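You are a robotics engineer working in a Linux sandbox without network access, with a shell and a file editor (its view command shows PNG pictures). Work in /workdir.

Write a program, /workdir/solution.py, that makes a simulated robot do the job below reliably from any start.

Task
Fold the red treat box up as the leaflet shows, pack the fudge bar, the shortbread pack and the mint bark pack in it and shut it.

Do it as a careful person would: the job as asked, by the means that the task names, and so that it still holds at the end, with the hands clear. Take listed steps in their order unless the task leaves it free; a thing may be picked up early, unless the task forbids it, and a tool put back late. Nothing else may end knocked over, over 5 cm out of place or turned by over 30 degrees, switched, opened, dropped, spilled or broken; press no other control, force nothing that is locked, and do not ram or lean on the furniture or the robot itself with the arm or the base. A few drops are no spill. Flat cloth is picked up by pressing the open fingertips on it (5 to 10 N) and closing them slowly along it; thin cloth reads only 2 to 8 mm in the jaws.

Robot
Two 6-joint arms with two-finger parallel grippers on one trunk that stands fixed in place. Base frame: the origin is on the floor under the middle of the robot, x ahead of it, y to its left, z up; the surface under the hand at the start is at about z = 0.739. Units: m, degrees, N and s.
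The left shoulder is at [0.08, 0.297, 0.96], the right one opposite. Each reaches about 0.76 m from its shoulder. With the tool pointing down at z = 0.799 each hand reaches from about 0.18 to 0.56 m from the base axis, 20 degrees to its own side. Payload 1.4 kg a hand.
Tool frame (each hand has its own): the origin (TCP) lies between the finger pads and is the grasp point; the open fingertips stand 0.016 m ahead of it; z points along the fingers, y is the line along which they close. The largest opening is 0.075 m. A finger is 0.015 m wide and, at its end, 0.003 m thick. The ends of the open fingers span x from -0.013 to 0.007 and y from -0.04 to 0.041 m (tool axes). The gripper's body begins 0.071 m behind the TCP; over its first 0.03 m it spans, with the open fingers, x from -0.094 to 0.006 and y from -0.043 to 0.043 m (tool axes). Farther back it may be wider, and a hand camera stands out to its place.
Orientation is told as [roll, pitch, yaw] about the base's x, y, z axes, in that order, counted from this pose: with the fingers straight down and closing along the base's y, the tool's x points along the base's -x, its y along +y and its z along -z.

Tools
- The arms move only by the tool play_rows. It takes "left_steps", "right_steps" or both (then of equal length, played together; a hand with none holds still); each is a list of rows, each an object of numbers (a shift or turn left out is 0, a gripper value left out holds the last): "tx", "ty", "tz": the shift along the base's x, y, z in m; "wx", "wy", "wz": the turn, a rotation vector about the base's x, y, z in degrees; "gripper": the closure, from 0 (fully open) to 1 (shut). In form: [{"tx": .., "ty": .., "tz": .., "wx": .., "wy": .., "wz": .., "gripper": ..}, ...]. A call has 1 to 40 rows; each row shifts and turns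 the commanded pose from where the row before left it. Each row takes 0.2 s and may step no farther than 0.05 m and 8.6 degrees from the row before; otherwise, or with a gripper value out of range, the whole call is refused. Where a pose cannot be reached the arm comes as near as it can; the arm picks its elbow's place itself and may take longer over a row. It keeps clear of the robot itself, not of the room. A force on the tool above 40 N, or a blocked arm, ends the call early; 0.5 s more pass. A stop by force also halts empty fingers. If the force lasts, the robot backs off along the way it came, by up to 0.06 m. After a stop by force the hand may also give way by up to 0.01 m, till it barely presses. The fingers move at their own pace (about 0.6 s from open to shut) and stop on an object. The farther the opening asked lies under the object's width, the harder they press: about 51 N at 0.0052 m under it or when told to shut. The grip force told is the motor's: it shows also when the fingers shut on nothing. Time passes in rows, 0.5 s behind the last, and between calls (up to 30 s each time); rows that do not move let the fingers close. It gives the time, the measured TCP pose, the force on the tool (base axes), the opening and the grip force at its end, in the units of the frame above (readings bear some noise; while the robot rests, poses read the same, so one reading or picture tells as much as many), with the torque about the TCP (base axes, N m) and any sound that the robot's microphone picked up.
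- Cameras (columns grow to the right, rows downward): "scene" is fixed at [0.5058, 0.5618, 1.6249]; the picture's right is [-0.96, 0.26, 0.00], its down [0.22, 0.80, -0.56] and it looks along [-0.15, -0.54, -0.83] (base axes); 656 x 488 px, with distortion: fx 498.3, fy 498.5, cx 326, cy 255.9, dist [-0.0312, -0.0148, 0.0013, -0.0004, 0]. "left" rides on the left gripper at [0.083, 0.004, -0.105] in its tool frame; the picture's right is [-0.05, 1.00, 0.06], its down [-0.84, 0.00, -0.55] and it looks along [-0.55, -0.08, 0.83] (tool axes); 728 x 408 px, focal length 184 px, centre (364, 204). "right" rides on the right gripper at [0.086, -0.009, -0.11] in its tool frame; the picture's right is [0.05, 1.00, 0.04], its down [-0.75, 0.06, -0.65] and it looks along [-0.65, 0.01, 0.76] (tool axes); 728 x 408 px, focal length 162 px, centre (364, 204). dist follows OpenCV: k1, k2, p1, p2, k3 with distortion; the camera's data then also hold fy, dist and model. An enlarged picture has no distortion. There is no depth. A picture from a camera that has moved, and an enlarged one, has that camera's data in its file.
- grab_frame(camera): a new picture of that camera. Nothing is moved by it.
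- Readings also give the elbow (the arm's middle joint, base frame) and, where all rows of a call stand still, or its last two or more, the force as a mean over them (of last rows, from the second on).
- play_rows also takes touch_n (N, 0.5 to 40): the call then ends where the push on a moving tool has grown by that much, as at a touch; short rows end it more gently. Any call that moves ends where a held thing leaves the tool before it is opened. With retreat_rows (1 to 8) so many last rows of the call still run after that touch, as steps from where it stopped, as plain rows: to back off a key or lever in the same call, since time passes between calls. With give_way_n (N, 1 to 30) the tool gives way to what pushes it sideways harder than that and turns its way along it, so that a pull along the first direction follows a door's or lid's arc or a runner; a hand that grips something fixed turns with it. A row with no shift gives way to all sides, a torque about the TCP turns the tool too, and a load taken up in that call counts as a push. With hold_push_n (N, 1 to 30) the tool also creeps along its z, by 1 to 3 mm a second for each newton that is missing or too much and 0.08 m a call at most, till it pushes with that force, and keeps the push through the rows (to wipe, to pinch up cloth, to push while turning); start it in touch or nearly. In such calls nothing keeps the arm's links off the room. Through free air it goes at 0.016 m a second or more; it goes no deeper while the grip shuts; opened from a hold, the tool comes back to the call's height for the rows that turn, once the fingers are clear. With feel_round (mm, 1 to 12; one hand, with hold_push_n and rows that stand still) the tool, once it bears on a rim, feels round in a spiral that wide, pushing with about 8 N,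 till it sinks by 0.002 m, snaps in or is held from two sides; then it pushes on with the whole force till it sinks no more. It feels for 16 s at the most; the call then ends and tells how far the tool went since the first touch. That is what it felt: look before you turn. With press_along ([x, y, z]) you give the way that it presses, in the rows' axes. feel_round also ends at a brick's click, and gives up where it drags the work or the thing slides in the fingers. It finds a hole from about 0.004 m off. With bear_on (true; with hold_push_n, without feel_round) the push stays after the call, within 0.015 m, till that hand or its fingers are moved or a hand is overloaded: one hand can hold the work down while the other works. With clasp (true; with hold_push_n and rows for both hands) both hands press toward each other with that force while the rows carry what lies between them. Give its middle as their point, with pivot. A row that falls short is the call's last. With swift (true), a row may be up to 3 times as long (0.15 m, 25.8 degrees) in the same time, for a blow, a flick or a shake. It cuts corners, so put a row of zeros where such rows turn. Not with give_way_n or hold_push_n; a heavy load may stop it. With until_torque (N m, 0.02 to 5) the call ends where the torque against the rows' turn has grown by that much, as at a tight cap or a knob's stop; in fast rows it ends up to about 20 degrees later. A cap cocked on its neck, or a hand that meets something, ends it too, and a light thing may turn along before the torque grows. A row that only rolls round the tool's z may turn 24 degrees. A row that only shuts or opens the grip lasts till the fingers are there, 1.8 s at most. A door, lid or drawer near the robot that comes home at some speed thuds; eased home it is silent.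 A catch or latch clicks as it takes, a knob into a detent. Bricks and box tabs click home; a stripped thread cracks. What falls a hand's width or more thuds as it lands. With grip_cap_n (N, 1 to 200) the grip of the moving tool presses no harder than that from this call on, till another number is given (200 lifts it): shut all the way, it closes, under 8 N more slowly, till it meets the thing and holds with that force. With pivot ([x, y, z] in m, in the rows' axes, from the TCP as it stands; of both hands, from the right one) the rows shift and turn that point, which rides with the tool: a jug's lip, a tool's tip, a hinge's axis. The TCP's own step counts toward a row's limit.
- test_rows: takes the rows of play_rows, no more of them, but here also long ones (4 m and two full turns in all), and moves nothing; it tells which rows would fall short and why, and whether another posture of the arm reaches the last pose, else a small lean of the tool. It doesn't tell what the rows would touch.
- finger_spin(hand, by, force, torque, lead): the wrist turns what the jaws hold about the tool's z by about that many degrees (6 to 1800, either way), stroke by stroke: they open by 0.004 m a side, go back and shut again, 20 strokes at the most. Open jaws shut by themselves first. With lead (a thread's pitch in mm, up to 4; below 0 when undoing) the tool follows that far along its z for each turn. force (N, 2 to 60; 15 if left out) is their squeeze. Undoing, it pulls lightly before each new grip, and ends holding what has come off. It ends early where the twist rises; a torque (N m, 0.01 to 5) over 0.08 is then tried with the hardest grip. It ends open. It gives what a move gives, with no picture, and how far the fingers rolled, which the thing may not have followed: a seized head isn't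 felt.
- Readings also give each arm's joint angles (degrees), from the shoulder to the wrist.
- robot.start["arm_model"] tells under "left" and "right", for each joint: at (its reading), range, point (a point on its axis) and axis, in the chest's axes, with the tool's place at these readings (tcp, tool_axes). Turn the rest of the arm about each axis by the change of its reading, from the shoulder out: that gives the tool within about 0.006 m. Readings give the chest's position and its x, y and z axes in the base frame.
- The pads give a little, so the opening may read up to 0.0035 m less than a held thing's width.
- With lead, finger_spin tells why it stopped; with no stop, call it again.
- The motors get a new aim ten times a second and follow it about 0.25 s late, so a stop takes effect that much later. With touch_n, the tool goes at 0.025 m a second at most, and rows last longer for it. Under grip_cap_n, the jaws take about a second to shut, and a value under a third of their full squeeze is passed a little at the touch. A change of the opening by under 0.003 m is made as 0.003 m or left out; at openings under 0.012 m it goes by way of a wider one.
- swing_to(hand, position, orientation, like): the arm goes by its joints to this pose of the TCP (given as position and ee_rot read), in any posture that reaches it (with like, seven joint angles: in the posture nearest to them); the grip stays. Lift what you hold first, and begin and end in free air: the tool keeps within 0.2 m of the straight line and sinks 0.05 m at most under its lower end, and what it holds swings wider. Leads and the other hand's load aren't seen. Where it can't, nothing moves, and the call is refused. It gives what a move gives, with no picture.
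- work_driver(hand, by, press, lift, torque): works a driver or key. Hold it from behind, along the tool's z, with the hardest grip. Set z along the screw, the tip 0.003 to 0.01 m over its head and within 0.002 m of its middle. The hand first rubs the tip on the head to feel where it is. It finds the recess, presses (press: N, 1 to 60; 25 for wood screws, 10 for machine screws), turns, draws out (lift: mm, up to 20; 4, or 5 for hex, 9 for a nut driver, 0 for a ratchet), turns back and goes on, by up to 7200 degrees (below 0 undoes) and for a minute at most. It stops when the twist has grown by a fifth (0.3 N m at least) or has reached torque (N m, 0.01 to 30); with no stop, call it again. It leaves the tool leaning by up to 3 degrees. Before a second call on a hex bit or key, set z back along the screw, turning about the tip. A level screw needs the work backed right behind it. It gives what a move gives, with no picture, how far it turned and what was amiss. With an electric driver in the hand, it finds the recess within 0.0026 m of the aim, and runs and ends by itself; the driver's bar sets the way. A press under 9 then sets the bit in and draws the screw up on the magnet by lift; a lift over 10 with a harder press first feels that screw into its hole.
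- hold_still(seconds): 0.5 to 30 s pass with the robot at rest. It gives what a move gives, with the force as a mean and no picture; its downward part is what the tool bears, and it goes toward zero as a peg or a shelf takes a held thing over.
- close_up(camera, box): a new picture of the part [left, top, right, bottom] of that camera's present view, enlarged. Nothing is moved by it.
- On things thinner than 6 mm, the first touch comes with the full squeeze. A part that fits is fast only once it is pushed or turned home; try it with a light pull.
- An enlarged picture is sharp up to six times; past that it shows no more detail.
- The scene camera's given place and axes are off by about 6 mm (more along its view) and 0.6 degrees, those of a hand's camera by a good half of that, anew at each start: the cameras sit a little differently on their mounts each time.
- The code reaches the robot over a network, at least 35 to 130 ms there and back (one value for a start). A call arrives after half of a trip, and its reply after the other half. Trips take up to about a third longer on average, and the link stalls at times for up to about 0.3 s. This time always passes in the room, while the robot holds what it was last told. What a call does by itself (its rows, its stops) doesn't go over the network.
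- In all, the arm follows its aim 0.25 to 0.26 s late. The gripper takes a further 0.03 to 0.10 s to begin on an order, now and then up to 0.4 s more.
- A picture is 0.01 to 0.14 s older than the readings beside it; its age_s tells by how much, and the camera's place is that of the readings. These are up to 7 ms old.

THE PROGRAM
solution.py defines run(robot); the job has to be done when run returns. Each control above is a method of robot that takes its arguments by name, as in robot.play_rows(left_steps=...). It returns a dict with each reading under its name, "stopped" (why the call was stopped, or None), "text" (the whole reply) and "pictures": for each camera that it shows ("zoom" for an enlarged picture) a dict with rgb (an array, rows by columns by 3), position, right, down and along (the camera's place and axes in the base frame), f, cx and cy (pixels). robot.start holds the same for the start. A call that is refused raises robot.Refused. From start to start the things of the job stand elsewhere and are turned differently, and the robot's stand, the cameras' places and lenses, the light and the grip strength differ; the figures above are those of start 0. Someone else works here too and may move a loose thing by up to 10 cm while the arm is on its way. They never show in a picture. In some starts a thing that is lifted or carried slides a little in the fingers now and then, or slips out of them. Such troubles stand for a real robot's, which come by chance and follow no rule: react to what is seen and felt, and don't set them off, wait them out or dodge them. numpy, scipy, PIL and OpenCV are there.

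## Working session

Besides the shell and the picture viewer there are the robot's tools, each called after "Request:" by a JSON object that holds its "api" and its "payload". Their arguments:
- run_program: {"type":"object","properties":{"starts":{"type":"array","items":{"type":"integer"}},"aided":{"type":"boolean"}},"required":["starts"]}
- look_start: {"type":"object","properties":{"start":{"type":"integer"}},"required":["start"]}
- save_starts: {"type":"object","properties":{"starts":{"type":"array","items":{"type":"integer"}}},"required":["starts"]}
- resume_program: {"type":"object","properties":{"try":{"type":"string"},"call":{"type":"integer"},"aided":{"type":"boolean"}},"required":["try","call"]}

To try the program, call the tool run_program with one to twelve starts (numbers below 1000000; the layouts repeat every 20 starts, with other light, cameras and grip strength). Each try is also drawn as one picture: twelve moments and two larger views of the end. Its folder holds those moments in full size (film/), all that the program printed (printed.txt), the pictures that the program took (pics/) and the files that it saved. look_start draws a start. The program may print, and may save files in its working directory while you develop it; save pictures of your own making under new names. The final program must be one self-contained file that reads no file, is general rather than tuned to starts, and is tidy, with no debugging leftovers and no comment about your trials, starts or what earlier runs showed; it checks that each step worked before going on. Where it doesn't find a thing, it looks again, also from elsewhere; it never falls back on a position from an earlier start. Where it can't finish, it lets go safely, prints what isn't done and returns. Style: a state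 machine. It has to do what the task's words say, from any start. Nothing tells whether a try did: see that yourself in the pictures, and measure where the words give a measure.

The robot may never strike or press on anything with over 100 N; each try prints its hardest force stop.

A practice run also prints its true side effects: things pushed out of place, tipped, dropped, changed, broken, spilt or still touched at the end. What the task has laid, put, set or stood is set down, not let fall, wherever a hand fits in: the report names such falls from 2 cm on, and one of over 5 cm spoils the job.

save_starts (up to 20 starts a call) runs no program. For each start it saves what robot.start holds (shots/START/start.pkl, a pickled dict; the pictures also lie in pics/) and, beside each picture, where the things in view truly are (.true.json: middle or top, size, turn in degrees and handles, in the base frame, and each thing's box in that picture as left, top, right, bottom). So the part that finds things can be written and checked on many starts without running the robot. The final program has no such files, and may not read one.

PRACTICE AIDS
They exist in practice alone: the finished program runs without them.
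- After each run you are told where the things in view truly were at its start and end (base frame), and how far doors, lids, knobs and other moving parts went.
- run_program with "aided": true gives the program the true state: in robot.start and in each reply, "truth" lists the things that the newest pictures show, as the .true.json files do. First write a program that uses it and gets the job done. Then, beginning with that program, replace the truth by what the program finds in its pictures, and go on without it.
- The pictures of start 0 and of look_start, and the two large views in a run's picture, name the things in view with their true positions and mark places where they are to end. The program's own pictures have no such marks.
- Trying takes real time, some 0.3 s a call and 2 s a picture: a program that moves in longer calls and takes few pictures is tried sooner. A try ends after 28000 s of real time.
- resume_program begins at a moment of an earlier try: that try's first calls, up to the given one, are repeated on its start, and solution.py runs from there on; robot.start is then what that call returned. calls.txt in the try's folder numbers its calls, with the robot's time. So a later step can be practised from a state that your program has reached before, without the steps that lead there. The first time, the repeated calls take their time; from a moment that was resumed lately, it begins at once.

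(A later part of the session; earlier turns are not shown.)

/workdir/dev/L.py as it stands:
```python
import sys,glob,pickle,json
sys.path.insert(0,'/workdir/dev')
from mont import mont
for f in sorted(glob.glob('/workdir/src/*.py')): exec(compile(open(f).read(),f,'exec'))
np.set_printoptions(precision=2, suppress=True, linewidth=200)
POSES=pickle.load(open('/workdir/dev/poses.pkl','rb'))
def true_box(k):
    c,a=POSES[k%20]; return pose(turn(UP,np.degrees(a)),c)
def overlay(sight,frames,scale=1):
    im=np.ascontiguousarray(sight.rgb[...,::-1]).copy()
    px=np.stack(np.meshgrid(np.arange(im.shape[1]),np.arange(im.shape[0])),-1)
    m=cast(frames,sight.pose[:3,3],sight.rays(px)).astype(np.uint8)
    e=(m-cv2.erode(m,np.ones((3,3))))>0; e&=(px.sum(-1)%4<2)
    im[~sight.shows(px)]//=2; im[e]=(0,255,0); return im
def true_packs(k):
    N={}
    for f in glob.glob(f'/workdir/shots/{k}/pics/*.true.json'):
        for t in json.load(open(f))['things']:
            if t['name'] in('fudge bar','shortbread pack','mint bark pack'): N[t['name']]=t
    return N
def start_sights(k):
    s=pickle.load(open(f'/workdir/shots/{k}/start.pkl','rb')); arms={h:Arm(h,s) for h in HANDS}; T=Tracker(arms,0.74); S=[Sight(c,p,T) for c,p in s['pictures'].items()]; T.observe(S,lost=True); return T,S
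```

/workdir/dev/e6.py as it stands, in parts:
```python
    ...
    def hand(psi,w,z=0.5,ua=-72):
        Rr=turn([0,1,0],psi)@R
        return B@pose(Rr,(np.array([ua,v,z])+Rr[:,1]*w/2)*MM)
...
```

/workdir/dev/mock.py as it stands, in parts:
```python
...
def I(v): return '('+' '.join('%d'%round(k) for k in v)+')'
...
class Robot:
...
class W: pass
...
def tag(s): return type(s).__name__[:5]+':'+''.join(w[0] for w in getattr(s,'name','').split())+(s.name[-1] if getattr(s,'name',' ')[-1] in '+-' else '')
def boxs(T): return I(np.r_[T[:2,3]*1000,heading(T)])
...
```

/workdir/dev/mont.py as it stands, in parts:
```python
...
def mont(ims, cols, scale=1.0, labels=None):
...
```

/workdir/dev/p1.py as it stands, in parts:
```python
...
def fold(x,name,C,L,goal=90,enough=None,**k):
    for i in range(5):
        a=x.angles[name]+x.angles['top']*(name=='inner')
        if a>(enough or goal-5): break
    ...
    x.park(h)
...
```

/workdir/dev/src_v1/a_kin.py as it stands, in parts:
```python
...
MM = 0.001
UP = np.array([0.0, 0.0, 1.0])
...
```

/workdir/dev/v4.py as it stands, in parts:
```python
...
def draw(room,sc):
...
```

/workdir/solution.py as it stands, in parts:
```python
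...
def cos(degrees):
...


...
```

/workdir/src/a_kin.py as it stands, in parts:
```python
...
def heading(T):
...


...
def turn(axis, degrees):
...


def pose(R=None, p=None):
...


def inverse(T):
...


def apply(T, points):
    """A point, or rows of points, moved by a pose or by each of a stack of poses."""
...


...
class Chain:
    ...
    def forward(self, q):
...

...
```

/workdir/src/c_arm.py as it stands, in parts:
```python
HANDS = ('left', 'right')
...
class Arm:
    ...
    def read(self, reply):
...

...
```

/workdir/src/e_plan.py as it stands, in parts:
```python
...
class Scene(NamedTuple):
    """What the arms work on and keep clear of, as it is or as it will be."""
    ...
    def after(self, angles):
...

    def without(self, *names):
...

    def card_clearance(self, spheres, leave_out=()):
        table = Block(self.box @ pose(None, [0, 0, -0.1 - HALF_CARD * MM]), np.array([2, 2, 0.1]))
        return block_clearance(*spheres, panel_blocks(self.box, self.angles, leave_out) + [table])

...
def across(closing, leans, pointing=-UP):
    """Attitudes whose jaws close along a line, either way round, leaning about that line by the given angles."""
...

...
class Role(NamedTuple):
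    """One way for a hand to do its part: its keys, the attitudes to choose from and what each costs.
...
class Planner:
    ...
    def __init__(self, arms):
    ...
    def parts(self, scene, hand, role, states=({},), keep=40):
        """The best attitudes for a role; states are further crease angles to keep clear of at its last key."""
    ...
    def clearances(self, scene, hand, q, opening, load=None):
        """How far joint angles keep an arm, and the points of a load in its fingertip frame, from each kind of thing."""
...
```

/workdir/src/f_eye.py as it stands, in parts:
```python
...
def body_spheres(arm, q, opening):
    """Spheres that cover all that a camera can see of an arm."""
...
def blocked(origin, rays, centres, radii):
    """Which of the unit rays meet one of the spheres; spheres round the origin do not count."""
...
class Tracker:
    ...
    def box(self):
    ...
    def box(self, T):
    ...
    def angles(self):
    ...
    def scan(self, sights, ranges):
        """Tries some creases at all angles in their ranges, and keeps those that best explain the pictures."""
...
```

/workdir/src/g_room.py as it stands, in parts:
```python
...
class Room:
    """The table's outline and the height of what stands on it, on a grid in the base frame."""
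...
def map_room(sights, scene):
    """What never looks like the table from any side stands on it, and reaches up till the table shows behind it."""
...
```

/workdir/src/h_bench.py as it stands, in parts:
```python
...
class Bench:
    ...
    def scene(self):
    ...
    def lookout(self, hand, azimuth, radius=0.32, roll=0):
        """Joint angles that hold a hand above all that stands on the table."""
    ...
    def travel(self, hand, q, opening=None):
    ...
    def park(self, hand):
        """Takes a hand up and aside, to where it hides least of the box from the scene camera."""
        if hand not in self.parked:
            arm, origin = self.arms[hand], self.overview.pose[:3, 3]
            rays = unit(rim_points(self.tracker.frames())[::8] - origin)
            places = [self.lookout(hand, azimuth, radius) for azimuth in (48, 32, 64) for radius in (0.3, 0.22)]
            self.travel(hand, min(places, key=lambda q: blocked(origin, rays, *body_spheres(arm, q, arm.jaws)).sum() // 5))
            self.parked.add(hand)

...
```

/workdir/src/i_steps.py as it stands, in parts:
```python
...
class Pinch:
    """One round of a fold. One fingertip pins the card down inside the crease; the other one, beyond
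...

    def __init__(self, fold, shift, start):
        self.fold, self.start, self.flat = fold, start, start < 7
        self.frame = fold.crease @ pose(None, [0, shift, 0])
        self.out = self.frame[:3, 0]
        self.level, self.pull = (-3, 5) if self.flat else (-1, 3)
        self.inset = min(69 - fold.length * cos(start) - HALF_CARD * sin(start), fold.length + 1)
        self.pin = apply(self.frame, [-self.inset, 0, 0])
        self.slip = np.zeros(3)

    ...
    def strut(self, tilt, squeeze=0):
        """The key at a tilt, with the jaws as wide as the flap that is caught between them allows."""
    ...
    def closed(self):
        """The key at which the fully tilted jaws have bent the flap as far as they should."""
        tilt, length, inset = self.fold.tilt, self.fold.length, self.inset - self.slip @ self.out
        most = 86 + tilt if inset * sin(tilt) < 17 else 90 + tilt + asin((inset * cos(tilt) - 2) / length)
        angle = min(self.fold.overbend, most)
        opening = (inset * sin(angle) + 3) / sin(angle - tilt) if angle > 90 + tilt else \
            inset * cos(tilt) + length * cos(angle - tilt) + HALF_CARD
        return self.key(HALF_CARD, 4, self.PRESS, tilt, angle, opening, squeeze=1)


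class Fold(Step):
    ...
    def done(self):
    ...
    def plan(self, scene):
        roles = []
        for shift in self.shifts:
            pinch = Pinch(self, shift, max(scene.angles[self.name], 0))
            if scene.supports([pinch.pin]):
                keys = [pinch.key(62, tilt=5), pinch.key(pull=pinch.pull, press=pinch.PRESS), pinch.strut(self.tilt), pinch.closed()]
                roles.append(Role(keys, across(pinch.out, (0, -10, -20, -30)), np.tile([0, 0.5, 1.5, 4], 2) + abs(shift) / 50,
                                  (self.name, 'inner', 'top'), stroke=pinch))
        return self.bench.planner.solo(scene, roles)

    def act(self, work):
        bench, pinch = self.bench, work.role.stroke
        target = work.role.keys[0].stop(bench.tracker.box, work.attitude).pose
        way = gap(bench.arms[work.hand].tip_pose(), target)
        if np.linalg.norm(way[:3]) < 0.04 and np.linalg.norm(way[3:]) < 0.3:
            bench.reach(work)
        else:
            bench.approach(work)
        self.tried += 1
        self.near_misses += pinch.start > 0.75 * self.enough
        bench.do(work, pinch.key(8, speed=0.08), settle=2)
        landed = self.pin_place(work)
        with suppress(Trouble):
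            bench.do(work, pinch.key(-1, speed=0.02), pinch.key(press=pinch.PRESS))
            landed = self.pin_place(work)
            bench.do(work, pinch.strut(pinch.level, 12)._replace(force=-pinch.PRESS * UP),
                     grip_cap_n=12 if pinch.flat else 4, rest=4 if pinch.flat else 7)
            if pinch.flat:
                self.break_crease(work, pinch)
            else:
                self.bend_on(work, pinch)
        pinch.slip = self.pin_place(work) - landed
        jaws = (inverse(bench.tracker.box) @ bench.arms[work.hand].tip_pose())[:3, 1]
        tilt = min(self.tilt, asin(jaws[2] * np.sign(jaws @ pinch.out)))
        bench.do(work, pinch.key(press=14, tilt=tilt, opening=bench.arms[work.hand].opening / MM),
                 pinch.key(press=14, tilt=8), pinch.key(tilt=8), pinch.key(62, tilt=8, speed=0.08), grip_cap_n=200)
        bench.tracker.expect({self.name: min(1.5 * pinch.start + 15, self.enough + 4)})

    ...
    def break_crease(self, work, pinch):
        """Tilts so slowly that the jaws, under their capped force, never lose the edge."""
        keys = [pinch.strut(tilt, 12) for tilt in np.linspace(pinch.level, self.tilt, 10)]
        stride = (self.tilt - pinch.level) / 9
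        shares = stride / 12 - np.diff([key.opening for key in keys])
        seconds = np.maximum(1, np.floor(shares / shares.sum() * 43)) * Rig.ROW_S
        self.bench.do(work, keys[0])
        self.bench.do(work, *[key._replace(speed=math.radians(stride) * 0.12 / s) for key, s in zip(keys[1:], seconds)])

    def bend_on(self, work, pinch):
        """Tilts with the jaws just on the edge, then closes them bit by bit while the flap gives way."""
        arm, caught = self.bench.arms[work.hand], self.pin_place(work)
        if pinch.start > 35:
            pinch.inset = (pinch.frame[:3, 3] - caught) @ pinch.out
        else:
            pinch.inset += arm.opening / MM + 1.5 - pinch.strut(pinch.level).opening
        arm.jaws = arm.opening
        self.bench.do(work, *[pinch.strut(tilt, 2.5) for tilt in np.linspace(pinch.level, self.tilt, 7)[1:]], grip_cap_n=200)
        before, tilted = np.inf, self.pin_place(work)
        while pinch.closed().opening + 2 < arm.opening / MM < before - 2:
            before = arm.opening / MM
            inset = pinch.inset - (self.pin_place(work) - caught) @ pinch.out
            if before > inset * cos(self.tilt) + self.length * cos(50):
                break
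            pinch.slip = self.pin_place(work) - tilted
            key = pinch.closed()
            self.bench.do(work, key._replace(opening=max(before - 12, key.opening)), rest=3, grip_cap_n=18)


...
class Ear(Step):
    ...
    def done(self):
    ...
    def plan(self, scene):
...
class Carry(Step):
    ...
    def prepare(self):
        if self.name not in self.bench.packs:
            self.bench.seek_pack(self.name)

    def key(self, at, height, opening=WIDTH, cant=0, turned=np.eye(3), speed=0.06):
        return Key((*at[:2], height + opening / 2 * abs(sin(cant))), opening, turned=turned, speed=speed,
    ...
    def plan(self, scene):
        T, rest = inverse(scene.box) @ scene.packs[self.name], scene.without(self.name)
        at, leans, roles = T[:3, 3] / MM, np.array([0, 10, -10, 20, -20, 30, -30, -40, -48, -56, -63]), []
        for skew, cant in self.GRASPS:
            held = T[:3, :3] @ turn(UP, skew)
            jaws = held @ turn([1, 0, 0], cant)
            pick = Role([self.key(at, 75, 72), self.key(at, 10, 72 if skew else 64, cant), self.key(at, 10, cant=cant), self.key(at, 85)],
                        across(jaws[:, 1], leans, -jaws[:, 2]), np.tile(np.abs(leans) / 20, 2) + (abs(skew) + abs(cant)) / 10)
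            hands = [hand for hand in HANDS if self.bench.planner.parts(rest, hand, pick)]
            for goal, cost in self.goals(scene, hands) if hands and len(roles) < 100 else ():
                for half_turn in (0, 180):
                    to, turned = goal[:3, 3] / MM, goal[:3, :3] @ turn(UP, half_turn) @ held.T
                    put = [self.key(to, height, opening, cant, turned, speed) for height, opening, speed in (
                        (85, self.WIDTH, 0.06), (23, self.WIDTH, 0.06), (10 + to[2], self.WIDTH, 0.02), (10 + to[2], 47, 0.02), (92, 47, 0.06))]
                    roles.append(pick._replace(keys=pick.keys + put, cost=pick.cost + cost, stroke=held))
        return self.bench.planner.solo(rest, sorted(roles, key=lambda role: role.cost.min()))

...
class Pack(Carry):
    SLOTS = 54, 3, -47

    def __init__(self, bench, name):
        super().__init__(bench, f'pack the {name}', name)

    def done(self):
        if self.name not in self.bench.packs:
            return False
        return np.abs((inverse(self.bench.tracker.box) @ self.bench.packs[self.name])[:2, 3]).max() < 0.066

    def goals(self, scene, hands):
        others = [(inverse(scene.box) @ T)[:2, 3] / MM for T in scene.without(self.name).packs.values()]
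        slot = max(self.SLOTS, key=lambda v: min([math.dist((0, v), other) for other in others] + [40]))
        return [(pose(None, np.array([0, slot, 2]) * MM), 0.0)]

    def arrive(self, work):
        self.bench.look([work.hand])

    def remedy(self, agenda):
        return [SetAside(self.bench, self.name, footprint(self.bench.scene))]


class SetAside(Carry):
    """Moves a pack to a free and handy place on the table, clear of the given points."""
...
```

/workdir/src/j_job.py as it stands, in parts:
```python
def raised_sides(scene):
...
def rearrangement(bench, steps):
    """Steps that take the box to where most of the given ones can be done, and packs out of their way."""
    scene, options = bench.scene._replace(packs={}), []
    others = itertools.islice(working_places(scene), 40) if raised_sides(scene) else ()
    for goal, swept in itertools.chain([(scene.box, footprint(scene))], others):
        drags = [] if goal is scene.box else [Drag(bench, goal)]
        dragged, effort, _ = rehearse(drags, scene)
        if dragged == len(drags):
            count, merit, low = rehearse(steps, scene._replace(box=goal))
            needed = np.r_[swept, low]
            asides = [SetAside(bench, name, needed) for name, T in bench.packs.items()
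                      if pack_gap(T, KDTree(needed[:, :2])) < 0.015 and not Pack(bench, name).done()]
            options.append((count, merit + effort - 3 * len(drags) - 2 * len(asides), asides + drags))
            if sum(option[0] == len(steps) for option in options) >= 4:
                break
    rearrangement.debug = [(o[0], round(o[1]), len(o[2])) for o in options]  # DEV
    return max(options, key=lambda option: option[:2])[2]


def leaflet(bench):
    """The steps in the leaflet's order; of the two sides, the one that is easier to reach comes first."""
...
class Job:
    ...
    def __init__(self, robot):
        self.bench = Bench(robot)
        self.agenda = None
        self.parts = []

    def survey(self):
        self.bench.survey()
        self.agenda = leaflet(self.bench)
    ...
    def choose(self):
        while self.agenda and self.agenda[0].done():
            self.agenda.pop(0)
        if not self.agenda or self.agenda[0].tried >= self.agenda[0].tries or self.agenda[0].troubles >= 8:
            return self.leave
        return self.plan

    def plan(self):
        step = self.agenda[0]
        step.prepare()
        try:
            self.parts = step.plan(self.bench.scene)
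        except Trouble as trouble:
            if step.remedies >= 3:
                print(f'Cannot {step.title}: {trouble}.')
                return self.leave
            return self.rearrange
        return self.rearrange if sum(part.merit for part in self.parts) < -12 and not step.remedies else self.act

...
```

```bash
cd /workdir && python3 - <<'EOF'
import re
p='src/i_steps.py'; s=open(p).read()
s=s.replace("(self.name, 'inner', 'top'), stroke=pinch))","(self.name, 'top', 'front ear+', 'front ear-'), 70, pinch))")
open(p,'w').write(s)
EOF
export OMP_NUM_THREADS=1 OPENBLAS_NUM_THREADS=1; timeout 500 python3 dev/mock.py -v 1 2>&1 | tail -4 | cut -c1-900
```

```text
why Pack:fb [('right', '(25 -410 75)', '(0 0 22 22 22)', '(-126 -5 31 283 203)'), ('left', '(0 -47 85)', '(0 8 8 8 8)', '(-23 73 12 54 123)'), ('right', '(25 -410 75)', '(0 0 22 22 22)', '(-126 -5 31 283 203)'), ('left', '(0 -47 12)', '(6 6 0 6 6)', '(28 85 0 3 115)'), ('right', '(25 -410 75)', '(0 0 22 22 22)', '(-126 -5 31 283 203)')]
[(0, 0, 0), (13, -32, 2), (13, -31, 2), (13, -32, 2), (13, -31, 2)]
Not done: move the fudge bar aside; pack the fudge bar; shut the lid
1 FAIL 25s r3355 c355 p186 (359 36 -179) Fold:s-L0 [RE SetAs:sp Drag:(385 30 180) 9s] SetAs:spL0 Drag:R0 Fold:s+R1,L1,L0,L1 Ear:fe+L0 Ear:fe-L2 Fold:iL0 Front:L0 Ear:be+R1 Ear:be-R1 Fold:w+R0 Fold:w-R0 Fold:fR0 Lift:R0 Stand:R9 Pack:mbpR1 Pack:spL8 [RE SetAs:fb 0s] SetAs:fbL4 [RE SetAs:fb 0s],L0
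```

```bash
cd /workdir && python3 - <<'EOF'
p='src/i_steps.py'; s=open(p).read()
s=s.replace("SLOTS = 54, 3, -47","SLOTS = 58, 8, -42")
s=s.replace("roles.append(pick._replace(keys=pick.keys + put, cost=pick.cost + cost, stroke=held))","roles.append(Role(pick.keys + put, pick.attitudes, pick.cost + cost, ('back ear+', 'back ear-'), 60, held))")
open(p,'w').write(s)
EOF
cat > dev/all.sh <<'EOF'
#!/bin/bash
# dev/all.sh starts... : mock in two processes
export OMP_NUM_THREADS=1 OPENBLAS_NUM_THREADS=1
echo "$@" | tr ' ' '\n' | xargs -P2 -n1 timeout 400 python3 /workdir/dev/mock.py 2>&1 | grep -v '^Not done' > /workdir/dev/all.txt
EOF
chmod +x dev/all.sh; time dev/all.sh 0 1 2 3 4 5 6 7; cut -c1-520 dev/all.txt
```

```text
1 FAIL 24s r3229 c337 p176 (359 36 -179) Fold:s-L0 [RE SetAs:sp Drag:(385 30 180) 10s] SetAs:spL0 Drag:R0 Fold:s+R1,L1,L0,L1 Ear:fe+L0 Ear:fe-L2 Fold:iL0 Front:L0 Ear:be+R1 Ear:be-R1 Fold:w+R0 Fold:w-R0 Fold:fR0 Lift:R0 Stand:R9 Pack:mbpR0 [RE SetAs:sp 0s] SetAs:spL0
0 FAIL 26s r3481 c365 p182 (418 34 142) Fold:s-R0,L0 Fold:s+R0 Ear:fe+L5 Ear:fe-L1 Fold:iL0 [RE SetAs:mbp SetAs:fb Drag:(415 30 180) 7s] SetAs:mbpR0 SetAs:fbL0 Drag:R0 Front:L6 Ear:be+R2 Ear:be-R3 Fold:w+R0,R1 Fold:w-R0 Fold:fR0 Lift:R0 Stand:R9 Pack:mbpR0 [RE SetAs:sp 0s] SetAs:spL1 [RE SetAs:sp 0s],L0 [RE SetAs:sp 0s],L0
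3 FAIL 2s r202 c17 p24 !survey:there is no room for the left hand!
Cannot fold a side wall up: no hand can reach it.
4 FAIL 3s r267 c25 p36 (261 228 -176) [RE  0s] [RE  0s] [RE  0s]
Cannot move the mint bark pack aside: no hand can reach it.
2 FAIL 15s r2638 c262 p138 (366 206 174) Fold:s-L0,L4 Fold:s+L0,L1,L0 Ear:fe+L1 Ear:fe-L2 Fold:iL0 Front:L2 Ear:be+R1 Ear:be-R4 Fold:w+R5,R6,R3,R1 Fold:w-R0 Fold:fR0 Lift:R2 [RE Drag:(400 0 180) 3s] Drag:R0 Stand:R9 [RE SetAs:mbp 0s] [RE SetAs:mbp 0s] [RE SetAs:mbp 0s] [RE SetAs:mbp 0s]
Cannot move the shortbread pack aside: no hand can reach it.
5 FAIL 16s r1130 c107 p68 (341 -85 -24) Fold:s+R0 Fold:s-R0,R1,R0 Ear:fe+R0 Ear:fe-R9 [RE SetAs:sp Drag:(400 -120 7) 10s] [RE SetAs:sp Drag:(400 -120 7) 0s] [RE SetAs:sp Drag:(400 -120 7) 0s] [RE SetAs:sp Drag:(400 -120 7) 0s]
6 FAIL 19s r3157 c336 p170 (428 51 -172) Fold:s+L0,L1 Fold:s-L1,L0 Ear:fe+L0 Ear:fe-L2 Fold:iL0 Front:L0 Ear:be+R2 Ear:be-R2 [RE Drag:(400 60 180) 4s] Drag:L0 Fold:w+R0 Fold:w-R0 Fold:fR0 Lift:R0 Stand:R9 Pack:mbpR2 [RE SetAs:sp 0s] SetAs:spL0 [RE SetAs:sp 0s],L0
7 FAIL 16s r911 c92 p64 (316 -109 -33) Fold:s+R0 Fold:s-R9,R7,R3,R0 [RE SetAs:fb Drag:(400 0 0) 10s] SetAs:fbL1 Drag:R0 !act:there is no room for the left hand!,R0 !act:there is no room for the left hand!,R0 !act:there is no room for the left hand!
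real	1m8.289s
user	2m5.854s
sys	0m1.011s
```

```bash
cd /workdir && cat > dev/scan.py <<'EOF'
"""merits of all steps over box places: scan.py 'x,..' 'y,..' 'yaw,..'"""
from mock import *
def fresh(k=1):
    W.rows=W.calls=W.pics=0; job=W.job=Job(Robot(k)); b=job.bench; b.room=Room(b.level,0.0); return b
if __name__=='__main__':
    b=fresh(); first=True
    for x,y,a in itertools.product(*[eval(s+',') for s in sys.argv[1:4]]):
        b.tracker.box=pose(turn(UP,a),[x*MM,y*MM,0.74]); sc=b.scene; o=[]; steps=[s for s in leaflet(b) if s.outcome]; tot=0
        if first: print(*[tag(s) for s in steps]); first=False
        for s in steps:
            b.planner.why=[]
            try: p=s.plan(sc); m=-sum(q.merit for q in p); o.append('%s%-2d'%(p[0].hand[0].upper(),m)); tot+=m
            except Trouble: o.append('---'); tot+=100
            sc=sc.after(s.outcome)
        print(x,'%3d'%y,a,*o,'=%d'%tot)
EOF
export OMP_NUM_THREADS=1 OPENBLAS_NUM_THREADS=1; cd dev; (python3 scan.py 370,385,400,415,430 -30,0,30,60,90 180 > /tmp/a.txt &  python3 scan.py 400 0,60 160,170,190,200 > /tmp/b.txt; wait); cat /tmp/a.txt /tmp/b.txt
```

```text
Fold:s- Fold:s+ Ear:fe+ Ear:fe- Fold:i Front: Ear:be+ Ear:be- Fold:w+ Fold:w- Fold:f Lift: Stand: Shut:
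370 -30 180 R0  R4  L2  L0  L0  L2  R2  R2  R0  R0  R0  R0  R10 R7  =34
370   0 180 L0  R4  L2  L1  L0  L2  R3  R2  R0  R0  R0  R0  R10 R6  =35
370  30 180 L0  L4  L1  L1  L0  L2  R3  R2  R0  R0  R0  R0  R10 R6  =34
370  60 180 L0  L3  L2  L1  L0  L2  R2  R2  R0  R0  R0  R0  R10 R6  =32
370  90 180 L0  L3  L1  L1  L0  L2  R3  R2  R0  R0  R0  R0  R10 R6  =32
385 -30 180 R0  R0  L2  L0  L0  L0  R1  R2  R0  R0  R0  R0  R10 R7  =27
385   0 180 R0  L1  L0  L1  L0  L0  R1  R2  R0  R0  R0  R0  R10 R7  =27
385  30 180 L0  L1  L0  L1  L0  L0  R2  R1  R0  R0  R0  R0  R10 R6  =27
385  60 180 L0  L0  L0  L1  L0  L0  R1  R2  R0  R0  R0  R0  R10 R6  =26
385  90 180 L0  L0  L1  L2  L0  L0  R1  R2  R0  R0  R0  R0  R10 R6  =26
400 -30 180 R0  R1  L1  L0  L0  L3  R2  R2  R0  R0  R0  R0  R10 R7  =31
400   0 180 L1  L1  L0  L0  L0  L1  R2  R2  R0  R0  R0  R0  R10 R7  =29
400  30 180 L0  L1  L1  L0  L0  L0  R1  R1  R0  R0  R0  R0  R10 R6  =26
400  60 180 L0  L0  L1  L2  L0  L0  R2  R2  R0  R0  R0  R0  R10 R6  =29
400  90 180 L0  L0  L2  L2  L0  L0  R2  R2  R0  R0  R0  R0  R10 R6  =29
415 -30 180 R1  R1  L0  L0  L0  --- R2  R2  R0  R0  R0  R0  R10 R7  =128
415   0 180 L1  L2  L1  L0  L0  L4  R1  R2  R0  R0  R0  R0  R10 R7  =33
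415  30 180 L1  L1  L1  L2  L0  L1  R1  R2  R0  R0  R0  R0  R10 R6  =31
415  60 180 L0  L1  L0  L2  L0  L0  R1  R2  R0  R0  R0  R0  R10 R6  =28
415  90 180 L0  L0  L0  L2  L0  L0  R1  R2  R0  R0  R0  R0  R13 R6  =30
430 -30 180 R1  R2  L1  L0  L0  --- R2  R2  R0  R0  R0  R0  R10 R7  =130
430   0 180 L1  L2  L0  L0  L0  --- R2  R2  R0  R0  R0  R0  R10 R7  =130
430  30 180 L1  L2  L1  L2  L0  L5  R1  R2  R0  R0  R0  R0  R10 R6  =36
430  60 180 L1  L1  L0  L2  L0  L2  R2  R2  R1  R0  R0  R0  R12 R6  =35
430  90 180 L0  L1  L0  L4  L0  L1  R1  R2  R1  R0  R0  R0  R13 R6  =34
Fold:s+ Fold:s- Ear:fe+ Ear:fe- Fold:i Front: Ear:be+ Ear:be- Fold:w+ Fold:w- Fold:f Lift: Stand: Shut:
400   0 160 R0  R0  L1  L1  L0  --- R2  R8  --- R0  R12 R0  --- R4  =332
400   0 170 R0  R1  L1  L1  L0  L9  R1  R2  R0  R0  R0  R0  R10 R6  =36
400   0 190 L0  L1  L0  L0  L0  L0  R1  R2  R4  R0  R0  R0  R11 R7  =32
400   0 200 L0  L0  L0  L2  L0  --- R1  R2  --- R0  R0  R0  --- R9  =319
400  60 160 L0  R0  L1  L1  L0  L6  R2  R3  --- R0  R12 R0  --- --- =328
400  60 170 L0  R1  L1  L0  L0  L1  R2  R2  R0  R0  R0  R0  R9  R6  =27
400  60 190 L0  L0  L1  L0  L0  L1  R2  R2  R9  R0  R0  R0  R11 R6  =37
400  60 200 L0  L0  L0  --- L0  --- R1  R2  --- --- R0  R0  R14 R6  =426
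```

```bash
cd /workdir && cat > dev/t.py <<'EOF'
from mock import *
import v4
ims=[]
for k in range(20):
    T,S=start_sights(k); TP=true_packs(k)
    packs={n:T.box@inverse(true_box(k))@pose(turn(UP,t['yaw']),t['centre']) for n,t in TP.items()}
    sc=Scene(T.box,T.angles,packs,None); room=map_room(S,sc); ims.append(v4.draw(room,sc))
    print(k,*[h[0]+I(a.reading[:3,3]*1000) for h,a in T.arms.items()],*[n[0]+boxs(M) for n,M in packs.items()])
cv2.imwrite('/workdir/dev/a.png',mont(ims,5,1.5,list(range(20))))
EOF
cd dev; python3 t.py
```

```text
0 l(357 258 949) r(253 -98 1006) f(409 299 -161) s(581 280 119) m(251 -365 -86)
1 l(352 176 949) r(269 -51 992) f(199 440 -117) s(519 138 -92) m(582 -322 9)
2 l(262 357 989) r(269 13 952) f(331 698 -114) s(393 523 -37) m(423 -250 144)
3 l(278 326 954) r(268 24 956) f(636 -62 -170) s(567 664 27) m(347 603 179)
4 l(186 626 940) r(268 31 944) f(387 -271 -125) s(333 583 92) m(233 581 -10)
5 l(308 130 948) r(346 -188 948) f(310 -485 -73) s(530 281 -159) m(308 310 44)
6 l(312 244 1008) r(269 -37 994) f(550 339 71) s(247 423 156) m(657 -356 23)
7 l(266 50 947) r(351 -177 946) f(361 243 -141) s(685 207 79) m(261 -457 151)
8 l(186 623 958) r(268 26 986) f(88 677 -60) s(707 -90 37) m(372 752 93)
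9 l(278 283 1017) r(269 -16 968) f(621 535 -41) s(403 455 -118) m(585 -240 -121)
10 l(332 208 984) r(264 -60 956) f(399 348 -161) s(310 -396 -108) m(734 376 -43)
11 l(338 206 945) r(260 -90 1017) f(629 130 -117) s(252 -312 33) m(514 323 -44)
12 l(334 211 954) r(361 -468 953) f(293 347 15) s(280 -371 -158) m(412 460 -39)
13 l(291 421 986) r(329 -217 958) f(575 212 48) s(712 63 31) m(319 -500 126)
14 l(176 527 1014) r(269 1 950) f(418 563 -125) s(571 523 118) m(346 -272 63)
15 l(252 97 1019) r(289 -166 1004) f(392 325 -75) s(211 -542 167) m(543 260 -123)
16 l(299 151 998) r(268 -54 981) f(469 -360 -177) s(456 316 84) m(376 358 -115)
17 l(268 463 969) r(297 -151 966) f(415 297 119) s(500 285 118) m(391 -504 123)
18 l(348 188 948) r(309 -124 975) f(545 337 -110) s(358 -533 -149) m(356 261 -6)
19 l(326 74 947) r(335 -207 946) f(330 289 -21) s(538 242 -60) m(507 -481 100)
```

View /workdir/dev/a.png

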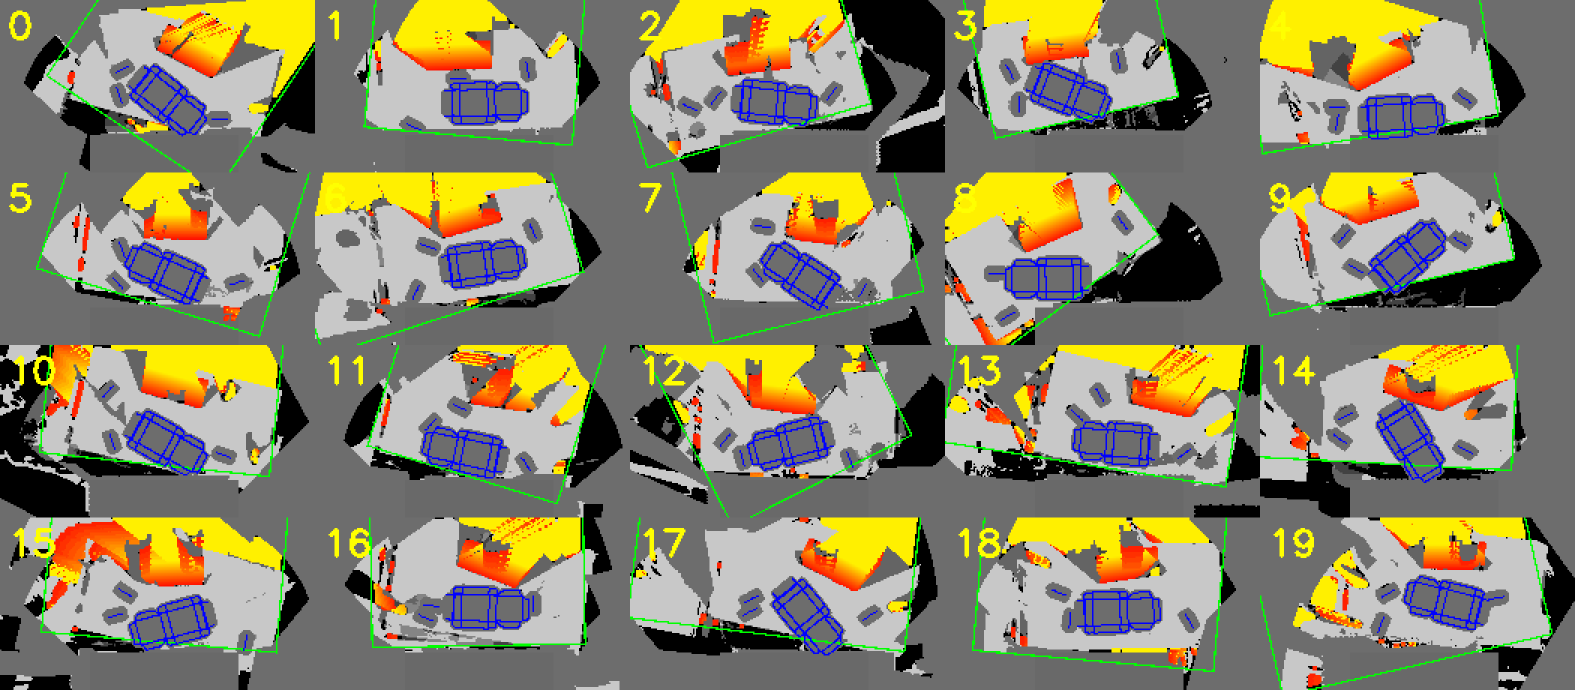

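```bash
cd /workdir && export OMP_NUM_THREADS=1 OPENBLAS_NUM_THREADS=1; python3 dev/mock.py -v 4 2>&1 | head -1 | cut -c1-700; cat > dev/t.py <<'EOF'
from scan import *
b=fresh(3); b.room=Room(b.level,0.17)
for az,r,roll in ((62, 0.32, -50), (25, 0.36, 40), (-8, 0.36, 70), (-20, 0.36, -60)):
    for h in HANDS:
        q=b.lookout(h,az,r,roll); print(h,az,I(np.degrees(q)),I(b.planner.clearances(b.scene,h,q[None],0)[0]*1000)); a=b.arms[h]; a.aim=q; a.commanded=a.chain.forward(q)
print(np.degrees(a.chain.low),np.degrees(a.chain.high),a.chain.root)
EOF
cd dev; python3 t.py; python3 mock.py -v 5 2>&1 | grep 'why SetAs' | head -1 | cut -c1-700;
```

```text
why Fold:s+ [('left', '(66 28 62)', '(4 0 8 8 8)', '(18 -66 75 282 304)'), ('right', '(66 28 62)', '(3 0 8 8 8)', '(16 -61 75 297 288)'), ('left', '(66 -28 62)', '(6 0 8 8 8)', '(12 -69 75 238 283)'), ('right', '(66 -28 62)', '(2 0 8 8 8)', '(6 -67 73 270 277)'), ('left', '(66 55 62)', '(4 0 8 8 8)', '(22 -65 75 305 314)'), ('right', '(66 55 62)', '(3 0 8 8 8)', '(29 -60 75 320 297)'), ('left', '(66 -55 62)', '(7 0 8 8 8)', '(11 -71 75 217 274)'), ('right', '(66 -55 62)', '(1 0 8 8 8)', '(27 -69 71 266 275)')]
left 62 (-56 3 89 72 92 -44) (278 1000 103 284 253 253)
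right 62 (-56 3 89 72 92 -44) (278 1000 103 284 549 549)
left 25 (-30 13 77 74 89 35) (278 1000 103 161 542 542)
right 25 (-30 13 77 74 89 35) (278 1000 103 161 536 536)
left -8 (1 9 83 72 88 63) (276 1000 104 183 486 486)
right -8 (1 9 83 72 88 63) (279 1000 104 183 304 304)
left -20 (27 11 80 73 92 -54) (276 1000 104 161 224 224)
right -20 (27 11 80 73 92 -54) (276 1000 104 161 138 138)
[-148.  -88.    2.  -88.    2. -118.] [173. 118. 175.  88. 178. 118.] [ 0.06 -0.3   0.96]
why SetAs:sp [('left', '(23 412 17)', '(9 9 7 9 0)', '(57 237 17 112 -9)'), ('right', '(23 412 75)', '(0 22 22 22 22)', '(-17 172 29 116 9)'), ('left', '(23 412 17)', '(7 7 5 7 0)', '(38 249 15 131 -7)'), ('right', '(23 412 75)', '(0 22 22 22 22)', '(-10 207 29 130 4)'), ('left', '(23 412 17)', '(8 8 6 8 0)', '(37 160 -7 16 -10)'), ('right', '(23 412 75)', '(0 22 22 22 22)', '(-140 117 32 31 9)'), ('left', '(23 412 17)', '(8 8 6 8 0)', '(11 245 19 136 -10)'), ('right', '(23 412 75)', '(0 22 22 22 22)', '(-74 134 32 25 4)')]
```

```bash
cd /workdir && python3 - <<'EOF'
p='src/i_steps.py'; s=open(p).read()
def rep(a,b,n=1):
    global s
    assert s.count(a)>=1,a
    s=s.replace(a,b)
rep("""    def __init__(self, fold, shift, start):
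        self.fold, self.start, self.flat = fold, start, start < 7""","""    def __init__(self, fold, shift, start, tilt):
        self.fold, self.start, self.tilt, self.flat = fold, start, tilt, start < 7""")
rep("tilt, length, inset = self.fold.tilt,","tilt, length, inset = self.tilt,")
rep("""        for shift in self.shifts:
            pinch = Pinch(self, shift, max(scene.angles[self.name], 0))""","""        for less, shift in itertools.product((0, 4, 8, 12), self.shifts):
            pinch = Pinch(self, shift, max(scene.angles[self.name], 0), self.tilt - less)""")
rep("pinch.strut(self.tilt), pinch.closed()]","pinch.strut(pinch.tilt), pinch.closed()]")
rep("np.tile([0, 0.5, 1.5, 4], 2) + abs(shift) / 50,","np.tile([0, 0.5, 1.5, 4], 2) + abs(shift) / 50 + 1.5 * less,")
rep("tilt = min(self.tilt, asin","tilt = min(pinch.tilt, asin")
rep("np.linspace(pinch.level, self.tilt,","np.linspace(pinch.level, pinch.tilt,")
rep("stride = (self.tilt - pinch.level)","stride = (pinch.tilt - pinch.level)")
rep("inset * cos(self.tilt) + self.length","inset * cos(pinch.tilt) + self.length")
rep("""        T, rest = inverse(scene.box) @ scene.packs[self.name], scene.without(self.name)""",
"""        T, rest = inverse(scene.box) @ scene.packs[self.name], scene.without(self.name, *scene.packed())""")
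rep("""        if self.name not in self.bench.packs:
            return False
        return np.abs((inverse(self.bench.tracker.box) @ self.bench.packs[self.name])[:2, 3]).max() < 0.066
""","""        return self.name in self.bench.scene.packed()
""")
open(p,'w').write(s)
p='src/e_plan.py'; s=open(p).read()
rep("""    def card_clearance(self""","""    def packed(self):
        return [name for name, T in self.packs.items() if np.abs((inverse(self.box) @ T)[:2, 3]).max() < 0.072]

    def card_clearance(self""")
open(p,'w').write(s)
p='src/j_job.py'; s=open(p).read()
rep("and not Pack(bench, name).done()]","and name not in bench.scene.packed()]")
rep("""        self.parts = []

""","""        self.parts = []
        self.placed = False

""")
rep("""        while self.agenda and self.agenda[0].done():
            self.agenda.pop(0)
""","""        while self.agenda and self.agenda[0].done():
            self.agenda.pop(0)
            if raised_sides(self.bench.scene) and not self.placed:
                self.placed = True
                return self.rearrange
""")
rep("< -12 and not","< -18 and not")
open(p,'w').write(s)
p='src/h_bench.py'; s=open(p).read()
rep("""            places = [self.lookout(hand, azimuth, radius) for azimuth in (48, 32, 64) for radius in (0.3, 0.22)]
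            self.travel(hand, min(places, key=lambda q: blocked(origin, rays, *body_spheres(arm, q, arm.jaws)).sum() // 5))
""","""            places = np.array([self.lookout(hand, azimuth, radius) for azimuth in (48, 32, 64, 80) for radius in (0.3, 0.22)])
            hidden = [blocked(origin, rays, *body_spheres(arm, q, arm.jaws)).sum() // 5 for q in places]
            tight = np.maximum(0.04 - self.planner.clearances(self.scene, hand, places, arm.jaws).min(axis=-1), 0)
            self.travel(hand, places[np.argmin(hidden + tight / MM)])
""")
open(p,'w').write(s)
EOF
time dev/all.sh $(seq 0 19); sed -e 's/Fold://g; s/Ear://g; s/SetAs:/^/g; s/Pack://g' dev/all.txt | cut -c1-420
```

```text
1 OK 24s r3406 c325 p172 (359 36 -179) s-L0 [RE ^sp Drag:(385 30 180) 9s] ^spL0 Drag:R0 s+R1,L1,L0,L1 fe+L0 fe-L2 iL0 Front:L0 be+R1 be-R1 w+R0 w-R0 fR0 Lift:R0 Stand:R9 mbpR0 spL0 [RE ^fb 0s] ^fbL4 fbL6 Shut:R6
0 OK 24s r3267 c327 p168 (418 34 142) s-R0,L0 [RE ^mbp ^fb Drag:(415 30 180) 11s] ^mbpR0 ^fbL0 Drag:R0 s+R3,R2,L3 fe+L1 fe-L2 iL0 Front:L6 be+R2 be-R3 w+R0,R1 w-R0 fR0 Lift:R0 Stand:R9 mbpR0 spL1 fbL6 Shut:R6
Cannot move the fudge bar aside: no hand can reach it.
3 FAIL 20s r2814 c280 p146 (453 344 159) s-L0 [RE Drag:(400 60 -173) 9s] Drag:L0 s+L0 fe+L1 fe-L0 iL0 Front:L0 be+R1 be-R2 w+R3,R4,R6 w-R0 fR0 Lift:R0 Stand:R9 mbpL0 spL2 [RE ^fb 0s] [RE ^fb 0s] [RE ^fb 0s] [RE ^fb 0s]
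2 OK 22s r3177 c316 p164 (366 206 174) s-L0,L4 [RE ^mbp Drag:(400 60 180) 11s] ^mbpR0 Drag:L0 s+L0,L1 fe+L0 fe-L2 iL0 Front:L1 be+R1 be-R2 w+R0 w-R0 fR0 Lift:R0 Stand:R9 mbpR0 spL0 fbL7 Shut:R4
Cannot fold a side wall up: no hand can reach it.
4 FAIL 4s r270 c25 p36 (261 228 -176) [RE  0s] [RE  0s] [RE  0s]
Cannot move the shortbread pack aside: no hand can reach it.
5 FAIL 16s r616 c55 p46 (341 -85 -24) s+R0 [RE ^sp Drag:(400 -120 7) 11s] [RE ^sp Drag:(400 -120 7) 0s] [RE ^sp Drag:(400 -120 7) 0s] [RE ^sp Drag:(400 -120 7) 0s]
6 OK 20s r3062 c304 p158 (428 51 -172) s+L0,L1 [RE Drag:(400 30 180) 9s] Drag:L0 s-L1,L0 fe+L0 fe-L1 iL0 Front:L0 be+R1 be-R1 w+R0 w-R0 fR0 Lift:R0 Stand:R9 mbpR2 spL0 fbL6 Shut:R2
Cannot fold a side wall up: no hand can reach it.
8 FAIL 5s r627 c65 p50 (337 333 1) s+L0,L1,L13 [RE ^mbp 0s] ^mbpL1 [RE  0s] [RE  0s]
Cannot move the shortbread pack aside: no hand can reach it.
7 FAIL 22s r2919 c291 p148 (316 -109 -33) s+R0 [RE ^fb Drag:(400 -30 0) 9s] ^fbL0 Drag:R0 s-R0,R1 fe+R1 fe-R1 iR0 Front:R0 be+L2 be-L2 w+L0 w-L0 fL0 Lift:L0 Stand:L9 [RE ^mbp 0s] ^mbpR1 mbpR0 [RE ^sp 0s] [RE ^sp 0s] [RE ^sp 0s] [RE ^sp 0s]
Cannot move the fudge bar aside: no hand can reach it.
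9 FAIL 21s r2936 c289 p154 (433 167 -140) s+L0 [RE ^mbp Drag:(430 60 -173) 10s] ^mbpR1 Drag:L0 s-L1,L0 fe+L0 fe-L2 iL0 Front:L0 be+R1 be-R2 w+R7,R10,R12 w-R0 fR0 Lift:R0 Stand:R11 mbpR0 spL0 [RE ^fb 0s] [RE ^fb 0s] [RE ^fb 0s] [RE ^fb 0s]
Cannot move the mint bark pack aside: no hand can reach it.
10 FAIL 21s r2936 c271 p142 (423 54 151) s+R1 [RE ^sp Drag:(385 30 180) 8s] ^spR0 Drag:L0 s-L0 fe+L0 fe-L1 iL0 Front:L1 be+R1 be-R1 w+R0 w-R0 fR0 Lift:R0 Stand:R9 [RE ^mbp 0s] [RE ^mbp 0s] [RE ^mbp 0s] [RE ^mbp 0s]
Cannot move the shortbread pack aside: no hand can reach it.
11 FAIL 19s r2915 c281 p148 (316 21 -12) s+R0 [RE ^mbp Drag:(400 -60 0) 8s] ^mbpL0 Drag:L0 s-R0,R1 fe+R2 fe-R2 iR0 Front:R0 be+L2 be-L1 w+L0 w-L0 fL0 Lift:L0 Stand:L9 mbpL0 [RE ^sp 0s] [RE ^sp 0s] [RE ^sp 0s] [RE ^sp 0s]
12 OK 20s r3192 c316 p160 (403 -50 14) s-L1 [RE Drag:(400 -60 0) 8s] Drag:L0 s+R0 fe+R2 fe-R1 iR0 Front:R0 be+L2 be-L1 w+L0 w-L0 fL0 Lift:L0 Stand:L9 mbpL0 spR4 [RE ^fb 0s] ^fbL0 fbL7 Shut:L4
Cannot move the shortbread pack aside: no hand can reach it.
13 FAIL 23s r2962 c277 p142 (382 -120 -5) s+R0 [RE ^fb 8s] ^fbL1 s-R0 fe+R2 fe-R1 iR0 Front:R0 be+L2 be-L1 w+L0 w-L0,L1,L2 fL0 Lift:L0 Stand:L11 mbpR0 [RE ^sp 0s] [RE ^sp 0s] [RE ^sp 0s] [RE ^sp 0s]
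14 OK 21s r3237 c324 p164 (465 127 122) s-L1,L0 [RE ^mbp Drag:(400 30 180) 9s] ^mbpR0 Drag:R0 s+L0,L1 fe+L0 fe-L1 iL0 Front:L0 be+R1 be-R1 w+R0 w-R0 fR0 Lift:R0 Stand:R9 mbpR0 [RE ^sp 0s] ^spL1 spL0 fbL6 Shut:R7
Cannot move the mint bark pack aside: no hand can reach it.
15 FAIL 22s r2909 c271 p140 (355 -129 15) s+R0,L1 [RE ^fb Drag:(400 -90 7) 11s] ^fbL0 Drag:R0 s-R0,R1 fe+R2 fe-R1 iR0 Front:R0 be+L2 be-L2 w+L0 w-L0 fL0 Lift:L0 Stand:L9 [RE ^mbp 0s] [RE ^mbp 0s] [RE ^mbp 0s] [RE ^mbp 0s]
16 OK 25s r3326 c315 p166 (442 26 178) s+R2,R5 [RE ^fb Drag:(400 30 180) 9s] ^fbR0 Drag:L0 s-L1,L0 fe+L0 fe-L2 iL0 Front:L1 be+R1 be-R2 w+R0 w-R0 fR0 Lift:R0 Stand:R9 mbpL0 spL0 fbR7 Shut:R3
17 OK 20s r3018 c305 p156 (440 -45 129) s+R0 [RE Drag:(400 0 180) 9s] Drag:L0 s-L1,L0 fe+L0 fe-L0 iL0 Front:L2 be+R1 be-R2 w+R0 w-R0 fR0 Lift:R0 Stand:R9 mbpR0 spL0 fbL6 Shut:R6
18 OK 25s r3211 c310 p158 (413 18 -178) s+L1 [RE ^mbp 9s] ^mbpL0 s-L1,L0 fe+L0 fe-L1 iL0 Front:L1 be+R1 be-R2 w+R0,R1,R2,R4 w-R0 fR0 Lift:R0 Stand:R10 mbpL0 spR0 fbL6 Shut:R5
19 FAIL 29s r2977 c297 p154 (459 -225 -14) s+R0 [RE ^mbp ^sp ^fb Drag:(400 -30 0) 11s] ^mbpR0 ^spL3 ^fbL7 Drag:R1 s-R1 fe+R2 fe-R1 iR0 Front:R2 be+L2 be-L1 w+L0 w-L0 fL0 Lift:L0 Stand:L11 !act:the left hand has no free way!,L11 !act:the left hand has no free way!,L11 !act:the left hand has no free way!
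real	3m37.062s
user	6m55.648s
sys	0m1.988s
```

```bash
cd /workdir && cat > dev/t.py <<'EOF'
from scan import *
b=fresh(1)
for k in range(20):
    for n,t in true_packs(k).items():
        T=pose(turn(UP,t['yaw']),np.r_[t['centre'][:2],0.75]); b.tracker.box=pose(None,[0.4,3,0.74]); sc=b.scene
        at=apply(inverse(sc.box),T[:3,3])/MM; c=SetAside.__new__(SetAside); leans=np.array([0, 10, -10, 20, -20, 30, -30, -40, -48, -56, -63]); o=[]
        sc=sc._replace(box=pose(None,[0.4,1.2,0.74])); at=apply(inverse(sc.box),T[:3,3])/MM; b.planner.why=[]
        for skew,cant in c.GRASPS:
            jaws=T[:3,:3]@turn(UP,skew)@turn([1,0,0],cant)
            pick = Role([c.key(at, 75, 72), c.key(at, 10, 72 if skew else 64, cant), c.key(at, 10, cant=cant), c.key(at, 85)],across(jaws[:, 1], leans, -jaws[:, 2]), np.tile(np.abs(leans) / 20, 2))
            for h in HANDS:
                p=b.planner.parts(sc,h,pick)
                if p: o.append((skew,cant,h[0],round(p[0].merit,1)))
        if not o or o[0][:2]!=(0,0) or max(x[3] for x in o if x[:2]==(0,0))<-1.6:
            h='left' if T[1,3]>0 else 'right'; w=T[:2,3]-b.arms[h].chain.root[:2]
            print(k,n[0],boxs(T),'r%.3f'%np.linalg.norm(w),'off%d'%((heading(T)-np.degrees(np.arctan2(w[1],w[0]))+90)%180-90),*o[:4],'' if o else [y[2:] for y in b.planner.why if y[0]==h][:3])
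EOF
cd dev; python3 t.py
```

```text
1 f (206 441 -117) r0.203 off18 (0, 0, 'l', np.float64(-1.9)) (22, 0, 'l', np.float64(-1.0)) (-22, 0, 'l', np.float64(-1.9)) (0, 12, 'l', np.float64(-2.2)) 
3 f (641 -70 -170) r0.625 off-11 (0, 0, 'r', np.float64(-2.0)) (22, 0, 'r', np.float64(-2.0)) (-22, 0, 'r', np.float64(-2.3)) (0, 12, 'r', np.float64(-2.0)) 
3 s (577 656 27) r0.628 off-7 (0, 0, 'l', np.float64(-2.0)) (22, 0, 'l', np.float64(-2.0)) (-22, 0, 'l', np.float64(-2.0)) (0, 12, 'l', np.float64(-2.0)) 
6 m (660 -362 22) r0.603 off27 (0, 0, 'r', np.float64(-2.0)) (22, 0, 'r', np.float64(-3.4)) (-22, 0, 'r', np.float64(-1.7)) (0, 12, 'r', np.float64(-2.0)) 
7 s (691 205 79) r0.638 off87 [('(0 22 22 22 22)', '(-128 322 85 998 310)'), ('(0 22 22 22 22)', '(-64 386 31 998 310)'), ('(0 22 22 22 22)', '(-38 368 31 998 314)')]
8 s (704 -86 37) r0.679 off18 (-22, 0, 'r', np.float64(-3.5)) (0, -12, 'r', np.float64(-2.4)) (-24, 12, 'r', np.float64(-2.4)) (-24, -12, 'r', np.float64(-7.3)) 
9 f (628 537 -41) r0.616 off-63 (22, 0, 'l', np.float64(-3.4)) (0, 12, 'l', np.float64(-2.2)) (24, 12, 'l', np.float64(-1.5)) (24, -12, 'l', np.float64(-8.7)) 
10 m (743 368 -44) r0.686 off-49 (24, 12, 'l', np.float64(-5.7)) 
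11 f (635 124 -117) r0.601 off80 (-22, 0, 'l', np.float64(-7.8)) (-24, 12, 'l', np.float64(-1.5)) 
13 s (716 62 31) r0.698 off50 [('(0 22 22 22 22)', '(-41 333 31 998 299)'), ('(0 22 22 22 22)', '(-141 323 31 998 291)'), ('(1 1 0 1 1)', '(13 330 -20 998 302)')]
14 s (577 510 117) r0.558 off-85 (22, 0, 'l', np.float64(-1.0)) (0, -12, 'l', np.float64(-0.0)) (24, -12, 'l', np.float64(-0.5)) (-24, -12, 'l', np.float64(-0.0)) 
```

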